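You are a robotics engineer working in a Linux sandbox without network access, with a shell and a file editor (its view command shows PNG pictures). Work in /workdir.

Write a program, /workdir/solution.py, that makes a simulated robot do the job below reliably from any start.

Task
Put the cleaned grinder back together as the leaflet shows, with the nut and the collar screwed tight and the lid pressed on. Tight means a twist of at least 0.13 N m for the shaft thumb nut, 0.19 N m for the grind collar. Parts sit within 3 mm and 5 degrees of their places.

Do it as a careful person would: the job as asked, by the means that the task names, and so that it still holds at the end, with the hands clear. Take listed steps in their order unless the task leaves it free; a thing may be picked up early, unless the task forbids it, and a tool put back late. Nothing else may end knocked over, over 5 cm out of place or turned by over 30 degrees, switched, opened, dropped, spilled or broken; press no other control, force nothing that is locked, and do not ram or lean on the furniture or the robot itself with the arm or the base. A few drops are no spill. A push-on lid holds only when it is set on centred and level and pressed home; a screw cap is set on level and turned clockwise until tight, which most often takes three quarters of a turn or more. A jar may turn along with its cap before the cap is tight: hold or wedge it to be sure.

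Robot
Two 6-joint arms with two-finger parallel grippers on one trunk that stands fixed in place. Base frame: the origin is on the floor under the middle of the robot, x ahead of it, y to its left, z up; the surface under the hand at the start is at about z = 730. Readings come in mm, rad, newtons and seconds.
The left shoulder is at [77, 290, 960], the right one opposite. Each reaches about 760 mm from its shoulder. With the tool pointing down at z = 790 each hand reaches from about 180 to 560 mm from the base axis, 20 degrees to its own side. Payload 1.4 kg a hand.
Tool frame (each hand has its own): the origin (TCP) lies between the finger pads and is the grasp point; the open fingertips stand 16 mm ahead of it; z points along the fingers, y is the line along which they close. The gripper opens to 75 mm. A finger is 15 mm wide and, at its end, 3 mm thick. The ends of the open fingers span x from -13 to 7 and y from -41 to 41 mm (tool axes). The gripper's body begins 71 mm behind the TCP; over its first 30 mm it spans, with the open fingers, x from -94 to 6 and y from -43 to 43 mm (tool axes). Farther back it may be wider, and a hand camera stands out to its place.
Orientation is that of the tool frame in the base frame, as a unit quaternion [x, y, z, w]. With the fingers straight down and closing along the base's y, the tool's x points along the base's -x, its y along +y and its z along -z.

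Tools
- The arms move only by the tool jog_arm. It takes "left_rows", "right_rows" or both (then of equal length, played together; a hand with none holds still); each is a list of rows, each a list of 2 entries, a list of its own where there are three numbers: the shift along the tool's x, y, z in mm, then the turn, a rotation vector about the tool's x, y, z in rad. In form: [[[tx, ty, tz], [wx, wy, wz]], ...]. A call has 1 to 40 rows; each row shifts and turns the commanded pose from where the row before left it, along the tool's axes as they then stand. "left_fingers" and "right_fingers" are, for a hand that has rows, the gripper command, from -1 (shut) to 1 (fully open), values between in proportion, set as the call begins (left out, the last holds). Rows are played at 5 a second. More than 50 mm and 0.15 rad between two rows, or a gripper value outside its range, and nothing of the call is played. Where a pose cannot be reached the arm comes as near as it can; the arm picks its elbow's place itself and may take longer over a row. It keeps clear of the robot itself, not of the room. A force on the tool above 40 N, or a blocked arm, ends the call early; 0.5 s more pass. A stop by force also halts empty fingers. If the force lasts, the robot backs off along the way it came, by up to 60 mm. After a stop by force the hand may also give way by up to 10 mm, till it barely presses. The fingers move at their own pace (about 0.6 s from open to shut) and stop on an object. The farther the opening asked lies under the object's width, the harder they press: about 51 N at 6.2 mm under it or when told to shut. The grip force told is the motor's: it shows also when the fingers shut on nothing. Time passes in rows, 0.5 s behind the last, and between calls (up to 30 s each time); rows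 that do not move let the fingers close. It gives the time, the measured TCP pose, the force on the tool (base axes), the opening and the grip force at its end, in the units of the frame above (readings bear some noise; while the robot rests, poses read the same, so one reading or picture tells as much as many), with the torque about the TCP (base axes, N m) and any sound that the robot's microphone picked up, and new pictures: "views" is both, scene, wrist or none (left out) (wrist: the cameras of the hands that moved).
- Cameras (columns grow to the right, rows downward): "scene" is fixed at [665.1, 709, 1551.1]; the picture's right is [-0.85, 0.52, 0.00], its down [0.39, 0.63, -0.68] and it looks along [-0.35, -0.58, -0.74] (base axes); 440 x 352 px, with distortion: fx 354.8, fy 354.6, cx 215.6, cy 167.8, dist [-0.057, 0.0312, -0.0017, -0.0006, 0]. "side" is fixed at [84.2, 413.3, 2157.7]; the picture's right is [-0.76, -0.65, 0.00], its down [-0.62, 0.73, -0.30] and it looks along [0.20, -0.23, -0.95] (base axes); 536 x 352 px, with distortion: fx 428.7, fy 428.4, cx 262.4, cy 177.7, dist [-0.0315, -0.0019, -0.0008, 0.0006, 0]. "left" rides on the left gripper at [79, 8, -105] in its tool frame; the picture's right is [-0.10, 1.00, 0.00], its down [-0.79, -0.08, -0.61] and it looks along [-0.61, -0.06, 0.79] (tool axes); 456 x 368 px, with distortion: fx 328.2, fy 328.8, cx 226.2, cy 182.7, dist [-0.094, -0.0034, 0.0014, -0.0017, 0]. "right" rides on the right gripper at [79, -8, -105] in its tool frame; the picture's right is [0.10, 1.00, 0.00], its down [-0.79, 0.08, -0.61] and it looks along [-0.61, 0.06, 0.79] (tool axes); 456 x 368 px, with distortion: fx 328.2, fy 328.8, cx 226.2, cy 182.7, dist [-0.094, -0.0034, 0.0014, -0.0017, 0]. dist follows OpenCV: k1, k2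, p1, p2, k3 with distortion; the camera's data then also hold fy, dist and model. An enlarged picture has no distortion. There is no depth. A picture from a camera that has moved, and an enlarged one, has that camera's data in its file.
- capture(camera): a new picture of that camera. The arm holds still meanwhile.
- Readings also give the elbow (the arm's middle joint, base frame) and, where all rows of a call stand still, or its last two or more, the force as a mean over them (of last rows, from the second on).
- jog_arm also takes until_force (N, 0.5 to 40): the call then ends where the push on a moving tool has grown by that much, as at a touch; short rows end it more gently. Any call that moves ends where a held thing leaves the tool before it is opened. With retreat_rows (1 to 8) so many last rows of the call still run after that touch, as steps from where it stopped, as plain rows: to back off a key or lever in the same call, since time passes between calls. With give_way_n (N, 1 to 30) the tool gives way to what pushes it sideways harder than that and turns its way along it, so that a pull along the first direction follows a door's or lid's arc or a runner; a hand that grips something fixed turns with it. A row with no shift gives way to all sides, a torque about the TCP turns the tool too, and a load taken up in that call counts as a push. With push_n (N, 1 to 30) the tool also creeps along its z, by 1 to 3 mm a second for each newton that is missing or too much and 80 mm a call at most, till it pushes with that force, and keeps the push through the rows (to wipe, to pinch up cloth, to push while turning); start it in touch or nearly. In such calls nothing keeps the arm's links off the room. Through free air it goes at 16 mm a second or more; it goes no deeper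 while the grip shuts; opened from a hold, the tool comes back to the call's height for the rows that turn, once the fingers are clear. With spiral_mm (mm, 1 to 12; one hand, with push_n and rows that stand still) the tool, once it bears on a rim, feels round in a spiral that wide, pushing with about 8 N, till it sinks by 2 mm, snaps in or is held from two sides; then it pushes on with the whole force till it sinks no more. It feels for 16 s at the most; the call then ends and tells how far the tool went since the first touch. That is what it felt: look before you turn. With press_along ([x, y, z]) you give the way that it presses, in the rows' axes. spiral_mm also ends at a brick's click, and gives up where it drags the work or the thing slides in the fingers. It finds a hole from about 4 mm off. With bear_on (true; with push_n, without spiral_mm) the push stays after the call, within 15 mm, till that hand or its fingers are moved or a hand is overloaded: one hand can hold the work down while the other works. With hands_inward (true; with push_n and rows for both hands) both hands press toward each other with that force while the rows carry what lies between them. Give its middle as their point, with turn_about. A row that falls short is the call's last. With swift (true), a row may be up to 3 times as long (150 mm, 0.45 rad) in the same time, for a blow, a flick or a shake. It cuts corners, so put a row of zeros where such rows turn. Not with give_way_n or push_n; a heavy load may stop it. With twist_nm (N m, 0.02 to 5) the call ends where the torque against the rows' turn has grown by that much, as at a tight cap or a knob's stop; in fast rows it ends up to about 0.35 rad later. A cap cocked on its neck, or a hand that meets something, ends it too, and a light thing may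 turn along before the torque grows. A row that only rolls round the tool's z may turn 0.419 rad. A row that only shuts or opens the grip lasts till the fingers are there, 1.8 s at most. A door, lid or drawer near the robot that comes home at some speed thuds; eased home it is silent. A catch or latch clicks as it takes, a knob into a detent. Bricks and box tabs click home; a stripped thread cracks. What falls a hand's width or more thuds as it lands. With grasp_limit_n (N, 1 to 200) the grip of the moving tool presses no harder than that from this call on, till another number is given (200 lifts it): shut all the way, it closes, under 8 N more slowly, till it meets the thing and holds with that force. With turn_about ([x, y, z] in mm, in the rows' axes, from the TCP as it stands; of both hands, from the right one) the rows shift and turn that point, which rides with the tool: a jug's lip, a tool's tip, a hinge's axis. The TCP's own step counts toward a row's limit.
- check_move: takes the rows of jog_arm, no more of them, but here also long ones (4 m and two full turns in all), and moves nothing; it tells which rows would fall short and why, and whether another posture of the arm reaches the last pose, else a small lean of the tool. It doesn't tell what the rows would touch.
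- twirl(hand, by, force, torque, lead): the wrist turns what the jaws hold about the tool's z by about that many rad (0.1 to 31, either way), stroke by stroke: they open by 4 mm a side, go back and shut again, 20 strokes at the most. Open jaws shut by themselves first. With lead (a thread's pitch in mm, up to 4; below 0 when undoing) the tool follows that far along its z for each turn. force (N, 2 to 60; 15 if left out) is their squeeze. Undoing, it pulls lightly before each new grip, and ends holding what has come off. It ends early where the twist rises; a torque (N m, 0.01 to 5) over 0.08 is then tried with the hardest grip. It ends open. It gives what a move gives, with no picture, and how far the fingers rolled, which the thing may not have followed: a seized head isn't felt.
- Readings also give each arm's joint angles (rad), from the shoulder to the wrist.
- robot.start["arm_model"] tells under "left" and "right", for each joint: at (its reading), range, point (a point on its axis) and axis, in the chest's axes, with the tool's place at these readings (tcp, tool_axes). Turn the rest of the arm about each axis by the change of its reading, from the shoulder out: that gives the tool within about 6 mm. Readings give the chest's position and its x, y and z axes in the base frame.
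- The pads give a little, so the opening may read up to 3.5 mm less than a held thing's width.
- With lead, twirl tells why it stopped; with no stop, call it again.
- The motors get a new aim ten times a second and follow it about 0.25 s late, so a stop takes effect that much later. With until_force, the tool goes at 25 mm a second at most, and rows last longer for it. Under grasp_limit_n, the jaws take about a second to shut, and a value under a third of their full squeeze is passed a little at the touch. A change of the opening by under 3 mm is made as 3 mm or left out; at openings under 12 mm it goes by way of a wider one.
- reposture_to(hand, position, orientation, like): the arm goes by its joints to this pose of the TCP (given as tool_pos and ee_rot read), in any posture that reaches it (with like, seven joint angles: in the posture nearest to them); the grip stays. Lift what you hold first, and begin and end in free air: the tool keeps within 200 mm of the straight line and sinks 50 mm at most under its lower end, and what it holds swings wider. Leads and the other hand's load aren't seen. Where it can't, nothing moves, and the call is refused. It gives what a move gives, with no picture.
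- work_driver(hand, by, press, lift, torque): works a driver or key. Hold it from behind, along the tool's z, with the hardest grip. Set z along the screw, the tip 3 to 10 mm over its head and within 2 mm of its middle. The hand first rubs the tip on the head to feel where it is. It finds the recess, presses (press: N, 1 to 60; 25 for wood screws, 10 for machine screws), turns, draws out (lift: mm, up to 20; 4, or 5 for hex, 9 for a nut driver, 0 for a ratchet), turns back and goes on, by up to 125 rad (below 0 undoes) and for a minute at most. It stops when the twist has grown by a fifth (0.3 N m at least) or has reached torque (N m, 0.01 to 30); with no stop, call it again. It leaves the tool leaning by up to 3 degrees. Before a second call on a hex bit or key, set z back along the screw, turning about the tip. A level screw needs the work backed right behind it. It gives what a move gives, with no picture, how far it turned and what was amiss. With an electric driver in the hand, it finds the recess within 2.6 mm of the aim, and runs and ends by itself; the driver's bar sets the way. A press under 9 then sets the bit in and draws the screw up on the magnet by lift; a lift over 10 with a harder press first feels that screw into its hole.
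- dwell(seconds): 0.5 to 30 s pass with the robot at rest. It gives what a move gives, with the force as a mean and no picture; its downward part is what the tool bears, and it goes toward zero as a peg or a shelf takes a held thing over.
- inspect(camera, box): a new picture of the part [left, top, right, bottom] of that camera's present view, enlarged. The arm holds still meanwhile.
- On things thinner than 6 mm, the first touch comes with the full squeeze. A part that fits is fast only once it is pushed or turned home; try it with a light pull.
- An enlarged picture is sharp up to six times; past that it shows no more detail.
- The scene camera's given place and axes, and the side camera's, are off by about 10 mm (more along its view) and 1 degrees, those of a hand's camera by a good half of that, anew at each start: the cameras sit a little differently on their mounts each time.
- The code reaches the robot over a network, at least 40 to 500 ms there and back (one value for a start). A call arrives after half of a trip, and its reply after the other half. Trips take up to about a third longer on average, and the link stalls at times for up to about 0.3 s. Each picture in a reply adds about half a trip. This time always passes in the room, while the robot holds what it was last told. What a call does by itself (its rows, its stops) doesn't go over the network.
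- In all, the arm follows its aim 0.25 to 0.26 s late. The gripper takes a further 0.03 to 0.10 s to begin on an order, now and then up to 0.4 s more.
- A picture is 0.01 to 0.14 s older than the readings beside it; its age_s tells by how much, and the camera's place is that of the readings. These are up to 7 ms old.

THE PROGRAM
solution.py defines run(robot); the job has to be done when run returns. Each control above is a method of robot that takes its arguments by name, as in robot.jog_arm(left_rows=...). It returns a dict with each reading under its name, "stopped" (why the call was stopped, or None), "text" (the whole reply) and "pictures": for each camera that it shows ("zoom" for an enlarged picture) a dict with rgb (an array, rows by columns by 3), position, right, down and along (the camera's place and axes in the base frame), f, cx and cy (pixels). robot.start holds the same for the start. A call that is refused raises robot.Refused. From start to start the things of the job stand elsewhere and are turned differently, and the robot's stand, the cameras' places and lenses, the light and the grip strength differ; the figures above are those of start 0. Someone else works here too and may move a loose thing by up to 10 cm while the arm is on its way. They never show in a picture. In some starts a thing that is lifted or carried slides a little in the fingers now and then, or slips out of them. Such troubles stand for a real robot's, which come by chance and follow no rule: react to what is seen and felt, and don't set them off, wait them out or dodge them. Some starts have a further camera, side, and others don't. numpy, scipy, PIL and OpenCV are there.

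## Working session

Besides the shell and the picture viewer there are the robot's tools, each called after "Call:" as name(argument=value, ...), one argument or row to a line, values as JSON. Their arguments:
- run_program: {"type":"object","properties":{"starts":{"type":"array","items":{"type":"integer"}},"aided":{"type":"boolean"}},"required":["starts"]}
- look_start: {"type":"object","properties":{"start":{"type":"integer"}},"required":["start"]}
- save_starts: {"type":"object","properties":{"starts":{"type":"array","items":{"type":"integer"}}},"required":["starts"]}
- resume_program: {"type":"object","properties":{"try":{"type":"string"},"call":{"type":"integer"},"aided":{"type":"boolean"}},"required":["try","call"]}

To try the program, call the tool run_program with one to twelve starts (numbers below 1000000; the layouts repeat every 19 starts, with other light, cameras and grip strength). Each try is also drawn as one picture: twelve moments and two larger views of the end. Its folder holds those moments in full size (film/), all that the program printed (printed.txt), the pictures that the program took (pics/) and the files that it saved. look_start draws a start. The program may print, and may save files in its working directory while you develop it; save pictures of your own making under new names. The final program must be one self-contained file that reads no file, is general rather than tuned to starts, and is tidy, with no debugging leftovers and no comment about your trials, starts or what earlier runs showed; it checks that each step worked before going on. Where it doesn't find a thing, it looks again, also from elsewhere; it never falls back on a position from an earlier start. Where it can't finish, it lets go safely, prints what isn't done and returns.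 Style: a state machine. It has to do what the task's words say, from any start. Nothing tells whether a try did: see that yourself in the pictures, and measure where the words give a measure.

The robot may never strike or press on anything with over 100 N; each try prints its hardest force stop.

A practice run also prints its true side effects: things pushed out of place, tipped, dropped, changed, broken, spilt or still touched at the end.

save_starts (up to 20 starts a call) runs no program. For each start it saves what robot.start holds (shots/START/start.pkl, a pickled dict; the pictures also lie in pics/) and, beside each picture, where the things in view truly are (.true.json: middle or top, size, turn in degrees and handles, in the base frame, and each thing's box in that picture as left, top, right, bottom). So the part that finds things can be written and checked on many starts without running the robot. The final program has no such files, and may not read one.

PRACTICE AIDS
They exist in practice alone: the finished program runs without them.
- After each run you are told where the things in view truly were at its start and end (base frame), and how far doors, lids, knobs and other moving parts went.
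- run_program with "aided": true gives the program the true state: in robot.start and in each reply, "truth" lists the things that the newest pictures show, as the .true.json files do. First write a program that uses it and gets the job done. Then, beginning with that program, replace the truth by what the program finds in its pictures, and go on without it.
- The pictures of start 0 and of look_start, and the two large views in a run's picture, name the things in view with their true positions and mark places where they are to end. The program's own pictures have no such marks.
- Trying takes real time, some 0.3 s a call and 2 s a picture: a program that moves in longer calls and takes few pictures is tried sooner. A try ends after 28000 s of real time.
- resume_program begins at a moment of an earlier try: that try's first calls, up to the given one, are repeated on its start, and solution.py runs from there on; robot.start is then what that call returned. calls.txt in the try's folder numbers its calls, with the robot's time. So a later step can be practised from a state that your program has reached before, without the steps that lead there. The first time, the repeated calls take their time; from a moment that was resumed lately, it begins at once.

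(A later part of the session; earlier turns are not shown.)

```bash
cd /workdir && wc -l src/*.py dev/*.py | tail -50 && cat dev/build.sh && cat dev/x.py && cat dev/e_job.py
```

```text
    40 dev/e_job.py
    25 dev/e_nut.py
    40 dev/e_self.py
    14 dev/e_sink.py
    19 dev/e_survey.py
     7 dev/ed.py
    19 dev/kin0.py
    11 dev/lg.py
     4 dev/load.py
    41 dev/m_body.py
    19 dev/m_body2.py
    18 dev/m_body3.py
     9 dev/m_body4.py
    15 dev/m_cal.py
    34 dev/m_cal2.py
    18 dev/m_cal3.py
    41 dev/m_cal4.py
    19 dev/m_chute.py
    44 dev/m_fing.py
    15 dev/m_fing2.py
    42 dev/m_fing3.py
    12 dev/m_fing4.py
    12 dev/m_k.py
    37 dev/m_one.py
    46 dev/m_parts.py
    23 dev/m_self.py
    39 dev/m_self2.py
     9 dev/m_sp.py
    49 dev/m_tri.py
   104 dev/meas.py
    17 dev/mont.py
     8 dev/o_board.py
    14 dev/o_cover.py
    12 dev/o_feas.py
    30 dev/o_find.py
    13 dev/o_spring.py
    16 dev/off.py
    20 dev/ol.py
     8 dev/pans.py
    25 dev/plotlay.py
    10 dev/sheet.py
     3 dev/short.py
    10 dev/showlog.py
    31 dev/sv.py
    16 dev/t.py
     9 dev/truth.py
     4 dev/wrap0.py
    13 dev/x.py
    44 dev/x0.py
  4186 total
#!/bin/bash
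# usage: build.sh [dev files...]  -> solution.py
cd /workdir; cat src/*.py > solution.py
for f in "$@"; do cat dev/$f.py >> solution.py; done
python3 -m py_compile solution.py && wc -l solution.py
LIMIT = 600
def work(robot):
    b = restore(robot, '/workdir/runs/037_start11/cp_02.pkl'); DBG['text'] = True
    part = [p for p in b.parts if p.kind == 'chute'][0]
    S = SHAPES['chute']; local = part.local
    for force in (15, 30):
        real = Thing.local
        class P: pass
        fake = copy.copy(part); fake.anchor = part.anchor @ shift(-36, 0, 0); b.things[b.things.index(part)] = fake
        cmp = b.compare; b.compare = lambda arm, p: b.sight(arm, [b.body])
        r = b.press(fake, force); say(force, r['left_contact_force'], r['right_contact_force'], r['text'][-300:])
        b.things[b.things.index(fake)] = part; b.compare = cmp
        part.loosen((1, 1, 1, .05, .05, .05)); b.confirm(part, 2, True); say(b.offset(part, b.nearest_seat(part)), true_rel(b, 'chute'))

LIMIT = 5400
STOP_AFTER = None
traced(Finder, 'locate', lambda s, f, t, kind, *a: '%s %.2f shown %.1f at %s %.1fs' % (kind, f.merit, f.shown, f.place, t))
traced(Finder, 'peer', lambda s, v, t, place, *a: '%s %s %s' % (place, v and v.arm.side, stamp()))
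traced(Fitter, 'misfit', lambda s, r, t, part: '%.2f true %s' % (r, true_rel(s, part.kind)))
traced(Fitter, 'confirm', lambda s, r, t, *a: '%s' % r)
ALL = {}
_pan = Bench.panorama
def pan(self, arm):
    v = _pan(self, arm); DBG['pan'] = DBG.get('pan', 0) + 1; os.makedirs('pan', exist_ok=True)
    cv2.imwrite('pan/%02d.jpg' % DBG['pan'], v.rgb[::-1, ::-1, ::-1], [1, 92])
    return v
Bench.panorama = pan
def true_rel(b, kind):
    T = DBG['truth'] or []
    for t in T:
        if t['name'] == NAMES['body']: DBG['tb'] = t
    tb = DBG.get('tb')
    if not tb: return ''
    R = spin(z=(tb['yaw'] - 90) * DEG)[:3, :3] if tb['tilt'] < 1 else b.body.frame[:3, :3]; S = SHAPES[kind]
    return [(np.round((np.array(t['centre']) - tb['centre']) @ R + (38.7, 0, 87 - (S.low[2] + S.high[2]) / 2), 1).tolist(), t['tilt']) for t in T if t['name'] == NAMES[kind] and norm(np.subtract(t['centre'], tb['centre'])[:2]) < 90]
def staged(name):
    f = getattr(Job, name)
    def g(self):
        print('== %s %s %s' % (name, self.part and self.part.kind, stamp()))
        if name == 'choose':
            with open('cp_%02d.pkl' % len(self.done), 'wb') as h: Pk(h).dump(self)
            print('CHECKPOINT', len(self.done), 'call', DBG['calls'] + DBG.get('base', 0))
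            if STOP_AFTER is not None and len(self.done) >= STOP_AFTER: return None
        if name in ('give_up', 'finish'): say(name, len(self.done), stamp())
        return f(self)
    setattr(Job, name, g)
for name in 'look_over search choose fetch lay_aside seat check tighten press_lid recover give_up finish'.split(): staged(name)
_meet = Job.meet
def meet(self, setback, state):
    say('! %s: %s %s' % (self.part and self.part.kind, str(setback)[:90], stamp())); print(''.join(traceback.format_tb(setback.__traceback__)[2:][-3:])[:700])
    return _meet(self, setback, state)
Job.meet = meet
def work(robot): Job(robot).run()
```

```bash
cd /workdir && cat src/g_room.py src/h_bench.py
```

```text
# ---------------------------------------------------------------- keeping clear

class Room:
    """What one arm has to keep clear of: the table, the things, the robot's trunk and the other arm."""

    MARGIN = 14.0

    def __init__(self, arm, placed, other=None):
        """`placed` are (shape, pose) pairs, `other` the balls of the other arm."""
        self.arm, self.other = arm, other
        self.solids = [(shape, inverse(frame)) for shape, frame in placed]
        corners = np.array([apply(frame, list(itertools.product(*zip(shape.low, shape.high)))) for shape, frame in placed])
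        self.lows, self.highs = corners.reshape(-1, 8, 3).min(axis=1), corners.reshape(-1, 8, 3).max(axis=1)

    def spaces(self, frames, balls, cap=MARGIN):
        """For each pose, the least distance from balls carried there to the table and the things."""
        frames = np.reshape(frames, (-1, 4, 4))
        points = (balls[:, :3] @ frames[:, :3, :3].transpose(0, 2, 1) + frames[:, None, :3, 3]).reshape(-1, 3)
        radii = np.tile(balls[:, 3], len(frames))
        least = np.minimum(points[:, 2] - radii - TABLE, cap)
        low, high = (points.T - radii).min(axis=1) - cap, (points.T + radii).max(axis=1) + cap
        for i in np.nonzero(((self.lows < high) & (self.highs > low)).all(axis=1))[0]:
            shape, back = self.solids[i]
            least = np.minimum(least, shape.distance(apply(back, points), cap + radii) - radii)
        return least.reshape(len(frames), -1).min(axis=1)

    def from_robot(self, q):
        """The least distance from the robot's stand and from the other arm."""
        balls = self.arm.balls(q)[6:]
        least = (SHAPES["trunk"].distance(balls[:, :3], 120) - balls[:, 3]).min() + 6
        if self.other is not None:
            least = min(least, (cdist(balls[:, :3], self.other[:, :3]) - balls[:, 3:] - self.other[:, 3]).min())
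        return float(least)

    def clearance(self, q, gap, load=None, cap=MARGIN, frame=None):
        """The room round the arm at these joint angles; `load` are the balls of what it holds."""
        frame = self.arm.frame_at(q) if frame is None else frame
        balls = self.arm.balls(q, gap, frame)
        if load is not None:
            balls = np.vstack([balls, moved(frame, load)])
        return min(self.spaces(np.eye(4), balls, cap)[0], self.from_robot(q))

    def at(self, frame, gap, load=None, cap=MARGIN, slack=0.04):
        """The room round the arm with the hand at a pose; far below zero out of reach."""
        q = self.arm.joints_for(frame)
        return self.clearance(q, gap, load, cap, frame) if self.arm.chain.slack(q) > slack else -100.0

    def routes(self, goal, gap, load=None):
        """Clear ways from where the arm is to a goal, as closely spaced joint angles; the plainest first."""
        chain, start = self.arm.chain, self.arm.q
        ends = [(chain.forward(q)[:3, 3], self.clearance(q, gap, load)) for q in (start, goal)]

        def steps(a, b):
            return np.linspace(a, b, 2 + int(np.abs((b - a) * (30, 30, 25, 17, 14, 10)).max()))[1:]

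        def free(q):
            place = chain.forward(q)[:3, 3]
            need = min([self.MARGIN] + [room + 0.15 * norm(place - end) for end, room in ends]) - 1.5
            return chain.slack(q) > 0 and self.clearance(q, gap, load) >= need

        def raised(q, by):
            if not by:
                return q
            tool = chain.forward(q)
            inward = unit(np.r_[(chain.base - tool[:3, 3])[:2], 0])
            tries = [chain.solve(shift(*(by * (UP + k * inward))) @ tool) for k in (0, 0.4, 0.8)]
            return next((q for q in tries if chain.slack(q) > 0.02), q - by / 450 * np.array([0, 1, 0, 0, 0, 0]))

        rises = sorted(itertools.product((0, 40, 90, 150, 220, 290), repeat=2), key=sum)
        ways = itertools.chain(
            ([raised(start, a), raised(goal, b)] for a, b in rises),
            ([raised(start, a), raised((start + goal) / 2, 150) + RANDOM.normal(0, 0.3, 6), raised(goal, b)]
             for a, b in RANDOM.choice((0, 40, 90, 150), (80, 2))))
        tested = {}
        for way in ways:
            legs = [(a, b) for a, b in zip([start, *way], [*way, goal]) if a is not b]
            for a, b in legs:
                key = a.tobytes() + b.tobytes()
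                if key not in tested:
                    tested[key] = all(free(q) for q in RANDOM.permutation(steps(a, b)))
                if not tested[key]:
                    break
            else:
                yield np.vstack([steps(a, b) for a, b in legs])


# ---------------------------------------------------------------- the bench: looking and travelling

class Bench:
    """Both arms, the things on the table, and what the hand cameras tell about them.

    While things are missing, the arms stay above them: `unknown` is how far they may rise over the board.
    """

    SHARPEST = 6.5

    def __init__(self, robot):
        self.robot, self.belief = robot, Belief()
        self.arms = [Arm(robot, side, self.belief) for side in ("left", "right")]
        self.things, self.unknown = [], 0
        for arm in self.arms:
            self.calibrate(arm, robot.start["pictures"][arm.side])

    def other(self, arm):
        return self.arms[1 - self.arms.index(arm)]

    def add(self, kind, frame, spread):
        self.things.append(Thing(self.belief, kind, frame, spread))
        return self.things[-1]

    def room(self, arm, skip=(), also=(), alone=False):
        other = self.other(arm)
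        placed = [(thing.shape, thing.frame) for thing in self.things if thing is not arm.load and thing not in skip]
        if self.unknown:
            placed.append((SHAPES["unseen"], shift(z=BOARD + self.unknown)))
        return Room(arm, placed + list(also), None if alone else other.balls(other.q))

    def go(self, arm, frame, gap=None):
        """Bring the hand to a pose through free air.  Tells whether there was a way."""
        arm.regain()
        goal, room = arm.joints_for(frame), self.room(arm)
        if arm.chain.slack(goal) < 0:
            raise Setback(f"the {arm.side} arm cannot reach there")
        for path in itertools.islice(room.routes(goal, max(gap or 0, arm.gap), arm.load_balls()), 0, 24, 3):
            path = arm.paced(path)
            if min(room.from_robot(q) for q in path) > 32 or not arm.objection(path):
                arm.bias = np.zeros(3)
                arm.follow(path, gap)
                return True
        return False

    def park(self, arm):
        return gap_between(arm.frame, arm.home)[0] > 30 and self.go(arm, arm.home)

    def travel(self, arm, frame, gap=None):
        """Bring the hand to a pose; the other arm makes way if it has to."""
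        goal, arm.errand = arm.joints_for(frame), frame
        if goal is not None and self.room(arm).from_robot(goal) < min(30, self.room(arm, alone=True).from_robot(goal)):
            self.park(self.other(arm))
        if not (self.go(arm, frame, gap) or self.park(self.other(arm)) and self.go(arm, frame, gap)):
            raise Setback(f"no clear way for the {arm.side} arm")

    def leave(self, arm, way, length):
        """Move a hand out from among things: in a direction, or drawn back as well where room or reach are short."""
        room, balls, choices = self.room(arm), hand_balls(round(arm.gap)), []
        for k, back in enumerate((0, 0.7, 2, 10)):
            offset = length * unit(way - back * arm.frame[:3, 2])
            frames = [shift(*(share * offset)) @ arm.frame for share in np.linspace(0, 1, 12)]
            if arm.chain.slack(arm.joints_for(frames[-1])) > 0:
                spaces = room.spaces(frames, balls, 0.1)
                choices.append((max(spaces[0] - spaces.min() - 1, 0), k, offset))
        if choices:
            arm.slide(min(choices)[2])

    # Pictures

    def snap(self, arm, points=None, spare=0.0):
        """A picture from a hand, enlarged so that it just holds these points with some millimetres to spare."""
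        lens = arm.lens
        size, middle = np.array(lens["rgb"].shape[1::-1]), np.array([lens["cx"], lens["cy"]])
        box = np.r_[0, 0, size]
        if points is not None:
            local = apply(inverse(arm.camera.frame), points)
            depth = max(float(np.median(local[:, 2])), 50.0)
            flat = np.clip(local[:, :2] / np.maximum(local[:, 2:], 20), -0.8, 0.8)
            uv = middle + lens["f"] * flat * (1 + lens["dist"][0] * (flat ** 2).sum(axis=1, keepdims=True))
            low, high = uv.min(axis=0) - spare * lens["f"] / depth, uv.max(axis=0) + spare * lens["f"] / depth
            low, high = np.clip(low, 0, size), np.clip(high, 0, size)
            half = size / 2 * min(1, max(((high - low) / size).max(), lens["f"] / depth / self.SHARPEST, 1 / 6))
            centre = np.clip((low + high) / 2, half, size - half)
            box = np.r_[centre - half, centre + half]
        picture = self.robot.inspect(camera=arm.side, box=np.round(box).astype(int).tolist())["pictures"]["zoom"]
        arm.note(camera_frame(picture) @ inverse(arm.camera.anchor))
        return View(picture, arm.camera.frame)

    def panorama(self, arm):
        """All that a hand's camera sees, twice as sharp: four enlarged pictures put together."""
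        lens = arm.lens
        size = np.array(lens["rgb"].shape[1::-1])
        whole = dict(f=2 * lens["f"], cx=2 * lens["cx"], cy=2 * lens["cy"], rgb=np.zeros((*2 * size[::-1], 3), np.uint8))
        for corner in itertools.product((0, 0.48), repeat=2):
            box = np.r_[size * corner, size * np.add(corner, 0.52)]
            tile = self.robot.inspect(camera=arm.side, box=np.round(box).astype(int).tolist())["pictures"]["zoom"]
            scale = whole["f"] / tile["f"]
            warp = np.array([(scale, 0, whole["cx"] - scale * tile["cx"]), (0, scale, whole["cy"] - scale * tile["cy"])])
            layer = cv2.warpAffine(np.maximum(tile["rgb"], 1), warp, tuple(2 * size), None, cv2.INTER_CUBIC,
                                   cv2.BORDER_REPLICATE)
            inside = cv2.warpAffine(np.ones(size[::-1], np.uint8), warp, tuple(2 * size), None, cv2.INTER_NEAREST) > 0
            shared = inside & (whole["rgb"][..., 1] > 40)
            gain = np.median(whole["rgb"][shared] / np.maximum(layer[shared], 1), axis=0) if shared.sum() > 500 else 1
            whole["rgb"][inside] = np.clip(layer[inside] * gain, 0, 255)
        arm.note(camera_frame(tile) @ inverse(arm.camera.anchor))
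        return View({**tile, **whole}, arm.camera.frame)

    def covers(self, but=None, hands=None):
        """What may hide a thing, as (shape, pose, margin)."""
        things = [(thing.shape, thing.frame, 0.3) for thing in self.things if thing is not but and thing.kind != "board"]
        hands = [(hand_shape(round(arm.gap)), arm.frame, 0.8) for arm in (self.arms if hands is None else hands)]
        return things + hands + [(SHAPES["trunk"], np.eye(4), 2.0)]

    def fit(self, view, camera, thing, shape=None, covers=None, sketch=None):
        """Find a thing near where it is expected and take that in; a sketch of its outline may lead the way.

        Returns the fit; False if it is not found, None if it does not show from there.
        """
        view.frame = camera.frame
        shape, frame = shape or thing.shape, thing.frame
        covers = self.covers(thing) if covers is None else covers
        points = view.edges(shape, frame, covers)[0]
        if len(points) < 12:
            return None
        centre, size = points.mean(axis=0), 2 * norm(points.std(axis=0))
        ray = centre - apply(inverse(frame), view.eye)
        noise = variance([0.1] * 3 + [0.001 + 0.25 / size] * 3, centre)
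        noise[:3, :3] += np.outer(ray, ray) * (0.003 if thing.kind in ("body", "fingers") else 0.004 + 0.2 / size) ** 2
        frame, cov = thing.apparent(ray), self.belief.doubt(thing, camera, ray) + noise
        there = adjoint(shift(*-centre))[:3]
        there, along = there @ cov @ there.T, unit(ray)
        across = np.eye(3) - np.outer(along, along)
        reach, depth = 3 * math.sqrt(np.linalg.eigvalsh(across @ there @ across)[-1]), math.sqrt(along @ there @ along)
        depths = (0, -1.3 * depth, 1.3 * depth) if depth * size * view.scale(frame[:3, 3]) ** 2 > 4 * view.f else (0,)
        guesses = [frame @ shift(*(along * d)) @ turn for d in depths
                   for turn in variants(shape, cov, centre * (0, 0, 1) if shape.period < TURN else centre)]
        starts, stiffness = [frame], np.linalg.inv(cov)
        if sketch:
            starts += [refine(sketch, shape, frame, stiffness, frame, covers, (first, 14, 8, 4, 2.5)).frame for first in (20, 45)]
        elif reach * view.scale(apply(frame, centre)) > 4 or len(guesses) > 1:
            guesses = [guesses[i] for i in RANDOM.permutation(len(guesses))[:150]]
            starts += search(view, shape, guesses, reach, covers, keep=3 + len(guesses) // 15)
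        fits = [refine(view, shape, start, stiffness, frame, covers) for start in starts]
        misses = [untwist(inverse(frame) @ fit.frame) for fit in fits]
        merits = [fit.score - 0.004 * miss @ stiffness @ miss for fit, miss in zip(fits, misses)]
        best = fits[int(np.argmax(merits))]
        if max(merits) < max(0.38 if thing.kind == "spring" else 0.45, 0.16 + 2 / math.sqrt(best.count + 1)):
            return False
        self.belief.observe(thing, camera, ray, inverse(view.frame) @ best.frame, best.info, noise)
        return best

    def calibrate(self, arm, picture):
        """Learn where the camera sits from the fingers that it sees."""
        return self.fit(View(picture), arm.camera, arm.fingers, hand_shape(round(arm.gap, 1)), ())

    def sight(self, arm, things, points=None, spare=6.0):
        """Look at things, and tell for each whether it was found."""
        if points is None:
            points = np.vstack([apply(thing.frame, thing.shape.points) for thing in things])
        spread = max(math.sqrt(np.diag(self.belief.doubt(thing, arm.camera))[:3].max()) for thing in things)
        view = self.snap(arm, points, spare + 2.5 * spread)
        return [self.fit(view, arm.camera, thing) for thing in things]

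    def showing(self, points, eye, but=None, hands=()):
        """The share of these points that no thing and none of these hands hides from a place."""
        return 1 - hidden_by(self.covers(but, hands), points, eye).mean()

    def in_sight(self, arm, thing):
        """Whether enough of a thing should show to a hand's camera."""
        points = apply(thing.frame, probes(thing.shape)[::3, :3])
        local = apply(inverse(arm.camera.frame), points)
        inside = (np.abs(local[:, :2]) < local[:, 2:] * (0.66, 0.53)).all(axis=1)
        return inside.mean() > 0.5 and inside.mean() * self.showing(points[inside], arm.camera.frame[:3, 3], thing, self.arms) > 0.35

    def viewpoint(self, arm, point, distances, merit, pitches=(15, 0, 30, 42, -15), apart=24):
        """The best clear pose with the camera on a point, a little below the fingertips; merit(eye) is 0 to 1."""
        room, radial = self.room(arm), heading(point - arm.chain.base)
        choices = sorted((0.12 * i + 0.04 * k + 0.1 * abs(yaw), distance, pitch, radial + yaw)
                         for i, distance in enumerate(distances) for k, pitch in enumerate(pitches)
                         for yaw in np.arange(-90, 91, 15) * DEG)
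        best, most = None, -0.3
        for cost, distance, pitch, yaw in choices:
            if 1 - cost <= most:
                break
            frame = hand_down(point, yaw, pitch * DEG) @ shift(*-apply(arm.camera.local, distance * unit((0, -0.2, 1))))
            if room.at(frame, arm.gap, arm.load_balls(), 25) >= 24 and room.from_robot(arm.joints_for(frame)) > apart:
                worth = merit(apply(frame, arm.camera.local[:3, 3]))
                if worth > 0.2 and worth - cost > most:
                    best, most = frame, worth - cost
        return best

    def face(self, arm, thing):
        """Bring a hand's camera where a thing shows well, from another side than now.  Tells whether it got there."""
        points, side = apply(thing.frame, probes(thing.shape)[::4, :3]), arm.camera.frame[:3, 3] - thing.middle
        frame = self.viewpoint(arm, thing.middle, (190, 250, 330), lambda eye: min(1, 1.5 * self.showing(points, eye, thing))
                               * min(1, 0.5 + 1.5 * angle_between(eye - thing.middle, side)))
        if frame is None:
            return False
        try:
            self.travel(arm, frame, 75)
        except Setback:
            return False
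        return True
```

```bash
cd /workdir && cat src/i_plan.py
```

```text
# ---------------------------------------------------------------- how parts are held, and where they go

def across(width, *heights, cost=0.0, nose=0.0):
    """Grips across a round part: cost, the frame between the pads, width, and how far ahead on the pads it lies."""
    return [(cost + 0.5 * k, shift(z=height), width, nose) for k, height in enumerate(heights)]


def by_wall(radius, width, *heights, cost=0.0):
    return [(cost + 0.5 * k, shift(y=side * radius, z=height), width, 0) for k, height in enumerate(heights) for side in (1, -1)]


CHUTE_GRIPS = ([(0.5 * k, shift(-14, 0, z) @ spin(z=turn), 21.5, 0) for k, z in enumerate((33, 36)) for turn in (0, math.pi)] +
               [(1.0, shift(-22, 0, 32.85) @ spin(x=turn), 13.7, 0) for turn in (TURN / 4, -TURN / 4)] +
               [(1.0, shift(z=z) @ spin(z=k * TURN / 24), 22, 0) for z in (6, 14, 32) for k in range(24)])
CHUTE_UPS = [(0.39, 0, 0.92), (1, 0, 0), (0, 1, 0), (0, -1, 0), (0, 0, -1)]


@dataclass
class Recipe:
    """Where a part belongs, in the grinder body's frame, and how it gets there.

    It is guided over the last `guide` millimetres and may be let go `drop` above the place where it comes to rest,
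    which is `rest` over its seat if it has a thread.  It fits in so many `turns`, and may lie tilted by `lies` degrees.
    """

    seat: tuple
    guide: float
    grips: list
    drop: float = 1.0
    rest: float = 0.0
    force: float = 200
    turns: int = 24
    lies: tuple = (90, 180)
    pitch: float = 15 * DEG
    room: float = 0.7

    @property
    def width(self):
        return self.grips[0][2]


# In the leaflet's order.
RECIPES = {
    "cup": Recipe((89.9, 0, 24), 3, across(53, 48, 52) + by_wall(24.4, 4.2, 53, cost=1) + across(53, 29, 8, cost=2), force=25),
    "chute": Recipe((84.7, 0, 89.7), 14, CHUTE_GRIPS, turns=1),
    "sweeper": Recipe((0, 0, 130), 44, across(17.2, 9.6, 10.4, 11.2) + across(39.6, 1.2, cost=3), 15, lies=(180,)),
    "cone": Recipe((0, 0, 142), 32, across(30, 6, 8, 10, 3), 10, lies=(106, 180)),
    "spacer": Recipe((0, 0, 159), 15, across(16, 2.5, 4, 5), 6, lies=(90,)),
    "nut": Recipe((0, 0, 163), 11, across(18, 6, 8), rest=7.2, lies=(90,)),
    "spring": Recipe((35, 0, 130), 9.2, across(9, 13.5, nose=3) + across(9, 13.5, cost=0.5) + across(9, 10, 7, cost=2),
                     5.6, force=20, lies=(90,), pitch=35 * DEG, room=1.2),
    "carrier": Recipe((0, 0, 136.1), 13.9, across(58, 20, 21.5) + across(58, 12, 4, cost=2), 4, turns=3),
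    "ring": Recipe((0, 0, 143.1), 17.1, across(47, 17.5, 19) + across(47, 11, 4, cost=2), 7),
    "collar": Recipe((0, 0, 142.2), 7.8, across(57, 36, 40) + by_wall(41.6, 4.8, 5, cost=2), rest=4.4),
    "guard": Recipe((0, 0, 168.4), 18.8, across(12.4, 22, 26) + across(43, 5, cost=2), 8, lies=(129, 90)),
    "hopper": Recipe((0, 0, 179.2), 8, across(57, 26, 30) + across(57, 14, cost=2) + across(44, 3.5, cost=2)),
    "bellows": Recipe((0, 0, 209.2), 6, by_wall(24.3, 7.4, 33.5) + by_wall(22.8, 4.4, 2, cost=2), force=20),
    "lid": Recipe((0, 0, 240.2), 7, across(57, 12.5, 14) + across(44, 3.5, cost=2)),
}


def ups_of(kind):
    """Which of its own directions may point up when a part lies on a level top; the most upright first."""
    return CHUTE_UPS if kind == "chute" else [(math.sin(a * DEG), 0, math.cos(a * DEG)) for a in (0, *RECIPES[kind].lies)]


def sole(shape):
    """A shape's edge points, lowered so that they reach down as far as it does."""
    return shape.points - UP * (shape.points[:, 2].min() - shape.low[2])


def lowered(shape, frame, level):
    """The pose, raised or lowered, in which a shape touches a level."""
    return shift(z=level - apply(frame, sole(shape))[:, 2].min()) @ frame


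def way_out(frame):
    """The direction nearest to straight up in which open fingers leave what is between them."""
    return unit(UP - frame[2, 1] * frame[:3, 1])


class Holds:
    """All the ways to hold a kind of part.  Those that differ only by a turn that is all the same are one family."""

    def __init__(self, kind):
        self.shape, recipe = SHAPES[kind], RECIPES[kind]
        yaws, pitches = range(1 if kind == "chute" else 24), np.arange(-180, 180, 5) * DEG
        rows = [(cost, spin(z=k * TURN / 24) @ grip, width, spin(y=math.pi - pitch) @ shift(*-PAD) @ shift(x=-nose),
                 (k - k % (24 // recipe.turns)) * len(pitches))
                for cost, grip, width, nose in recipe.grips for k in yaws for pitch in pitches]
        self.costs, self.grips, self.widths, hands, back = map(np.array, zip(*rows))
        self.locals, self.families = self.grips @ hands, np.arange(len(rows)) - back

    @functools.lru_cache(None)
    def closes(self, i):
        """Whether the pads are the first of the hand to meet the part."""
        balls = moved(self.locals[i], hand_balls(round(self.widths[i] + 1)))
        return (self.shape.distance(balls[:, :3], 40) - balls[:, 3]).min() > -1.3


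holds_of = functools.lru_cache(None)(Holds)


@dataclass
class Grasp:
    """A way to take a part: the frame between the pads and the hand's pose, both in the part's frame."""

    arm: Arm
    grip: np.ndarray
    local: np.ndarray
    width: float
    opening: float
    cost: float


class Planner(Bench):
    """Choosing grasps with what comes after them in mind.

    A destination is a function of an arm, its pose in the part's frame and the part's width there.
    It gives the cost of getting the part there and how to do so, or None.
    """

    HOVER = 45.0
    DETOUR = 15.0

    def seats(self, part):
        """The poses, in the body's frame, in which a part is in its place."""
        recipe = RECIPES[part.kind]
        places = [recipe.seat]
        if part.kind == "spring":
            places = [apply(spin(z=slot), recipe.seat) for slot in SLOTS]
            others = [thing.local[:3, 3] for thing in self.things if thing.holder is self.body and thing is not part]
            places = [place for place in places if all(norm(place - other) > 10 for other in others)]
        first = SLOTS[0] if part.kind == "carrier" else 0
        return np.array([shift(*place) @ spin(z=first + k * TURN / recipe.turns)
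                         for place in places for k in range(recipe.turns)])

    def to_seat(self, part, strict=True):
        """The destination of a part in its place: it gives cost, seat and height of letting go."""
        recipe, seats, body = RECIPES[part.kind], self.seats(part), self.body.frame
        rooms = {arm: self.room(arm, [part], alone=True) for arm in self.arms}
        drops = recipe.rest + np.linspace(0, recipe.drop, 4)
        rises = np.array([shift(z=height) for height in np.r_[drops, drops[-1] + 4, drops[-1] + 9, recipe.guide + 4]])
        top = shift(z=recipe.guide + 5 + Arm.RUN_UP)

        def destination(arm, local, width):
            costs = arm.strain(body @ seats @ top @ local, recipe.pitch, 0.07 if strict else 0.025)
            order = np.argsort(costs)[:np.isfinite(costs).sum()]
            if not len(order):
                return None
            spaces = rooms[arm].spaces(body @ seats[order, None] @ rises @ local, hand_balls(round(width + 5)), 4)
            spaces = np.minimum.accumulate(spaces.reshape(len(order), -1)[:, ::-1], axis=1)[:, :-5:-1]
            totals = (costs[order, None] + 0.15 * (4 - spaces) + 1.5 * np.maximum(0, recipe.room + 1 - spaces)
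                      + 0.05 * (drops - drops[0]))
            totals[spaces < recipe.room - (0 if strict else 1.5)] = np.inf
            for i in np.argsort(totals.min(axis=1)):
                k, seat = totals[i].argmin(), seats[order[i]]
                if totals[i, k] < np.inf and min(rooms[arm].at(body @ seat @ rise @ local, width + 5, cap=4, slack=0.02)
                                                 for rise in (rises[k], top)) > min(spaces[i, k], 3) - 0.1:
                    return totals[i, k], seat, drops[k]
            return None

        return destination

    def free_spots(self, part):
        """Some free places on the board, each with a cost."""
        places = apply(self.board.frame, np.mgrid[-115:116:23, -375:376:25, :1].reshape(3, -1).T)
        free = [thing.shape.distance(apply(inverse(thing.frame), places + 6 * UP), 150)
                for thing in self.things if thing not in (part, self.board)]
        free = np.min(free + [cdist(places, apply(self.board.frame, [POST, *PEGS])).min(axis=1)], axis=0)
        free -= (part.shape.high - part.shape.low).max() / 2
        costs = np.where(free > 15, np.maximum(0, 70 - free) / 30 + np.linalg.norm(places[:, :2] - (400, 0), axis=1) / 400, np.inf)
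        spots = []
        while len(spots) < 10 and costs.min() < np.inf:
            spots.append((costs.min(), places[costs.argmin()]))
            costs[np.linalg.norm(places - spots[-1][1], axis=1) < 85] = np.inf
        return spots

    def to_board(self, part):
        """The destination of a part that is set down for a better grasp: it gives cost and pose.

        If none leads to its seat from there, the most upright pose is taken.
        """
        shape, is_round, seated = part.shape, part.kind != "chute", self.families(part, self.to_seat(part))
        ups = ups_of(part.kind)
        ups = ups + [(-x, y, z) for x, y, z in ups if is_round and x > 0.1]
        bases = [lowered(shape, pose(swing(up, UP)) @ shift(*-(shape.low + shape.high) / 2), 0) for up in ups]
        rows = [(cost + 0.7 * (1 - base[2, 2]), shift(*place) @ spin(z=k * TURN / 24) @ base, k * (base[2, 2] > 0.99))
                for cost, place in self.free_spots(part) for base in bases for k in range(24)]
        if not rows:
            return lambda *_: None
        costs, frames, back = map(np.array, zip(*rows))
        rooms = {arm: self.room(arm, [part], alone=True) for arm in self.arms}

        @functools.lru_cache(None)
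        def further(i):
            grasp = self.plan_grasp(part, frames[i], self.arms, seated)
            return grasp.cost if grasp else self.DETOUR + 4 * (1 - frames[i, 2, 2]) + 2 * abs(frames[i, 2, 1])

        def destination(arm, local, width):
            roll = spin(z=is_round * (TURN / 4 - heading(local[:3, 1])))
            goals, balls, best = frames @ roll @ local, hand_balls(round(width + 8)), None
            totals = costs + arm.strain(goals, RECIPES[part.kind].pitch)
            totals[(goals[:, 2, :3] @ balls[:, :3].T + goals[:, 2, 3:] - balls[:, 3]).min(axis=1) < BOARD + 0.3] = np.inf
            for i in np.argsort(totals)[:np.isfinite(totals).sum()]:
                if best and totals[i] + 2 > best[0]:
                    break
                total = totals[i] + further(i - back[i])
                if (not best or total < best[0]) and min(rooms[arm].at(shift(z=z) @ goals[i], width + 8) for z in (6, 45)) > 5:
                    best = total, frames[i] @ roll
            return best

        return destination

    def families(self, part, destination):
        """A function that tells, and remembers, the cost of a destination for an arm and a family of holds."""
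        holds = holds_of(part.kind)

        @functools.lru_cache(None)
        def onward(arm, i):
            way = holds.closes(i) and destination(arm, holds.locals[i], holds.widths[i])
            return way[0] if way else np.inf

        return onward

    def permitted(self, room, goal):
        """Near its stand the robot itself is asked whether the hand may come down to a pose."""
        path = room.arm.line(goal, way_out(goal), (self.HOVER, 20, -2))
        return min(map(room.from_robot, path)) > 22 or "robot's body" not in room.arm.objection(path)

    def plan_grasp(self, part, frame, arms, onward):
        """The best way for one of these arms to take a part that has this pose; None if there is none."""
        holds, best = holds_of(part.kind), None
        rooms = [self.room(arm, [part], [(part.shape, frame)], True) for arm in arms]
        costs = holds.costs + np.array([arm.strain(frame @ holds.locals, RECIPES[part.kind].pitch) for arm in arms])
        for k, i in zip(*np.unravel_index(np.argsort(costs, None)[:np.isfinite(costs).sum()], costs.shape)):
            if best and costs[k, i] > best.cost - 0.7:
                break
            cost = costs[k, i] + onward(arms[k], holds.families[i])
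            if cost >= (best.cost if best else np.inf):
                continue
            goal = frame @ holds.locals[i]
            way = [shift(*(height * way_out(goal))) @ goal for height in (0, 8, 18, 30, self.HOVER + 5)]
            for extra, spare in ((0, 14), (0.5, 8)):
                opening = min(75, holds.widths[i] + spare)
                space = rooms[k].spaces(way, hand_balls(round(opening)), 4).min()
                total = cost + extra + 0.25 * (4 - space)
                if (space > 0.5 and (not best or total < best.cost)
                        and min(rooms[k].at(end, opening, slack=0.03) for end in way[::4]) > 0.5 and self.permitted(rooms[k], goal)):
                    best = Grasp(arms[k], holds.grips[i], holds.locals[i], holds.widths[i], opening, total)
                if space > 1.5 or space < -6:
                    break
        return best
```

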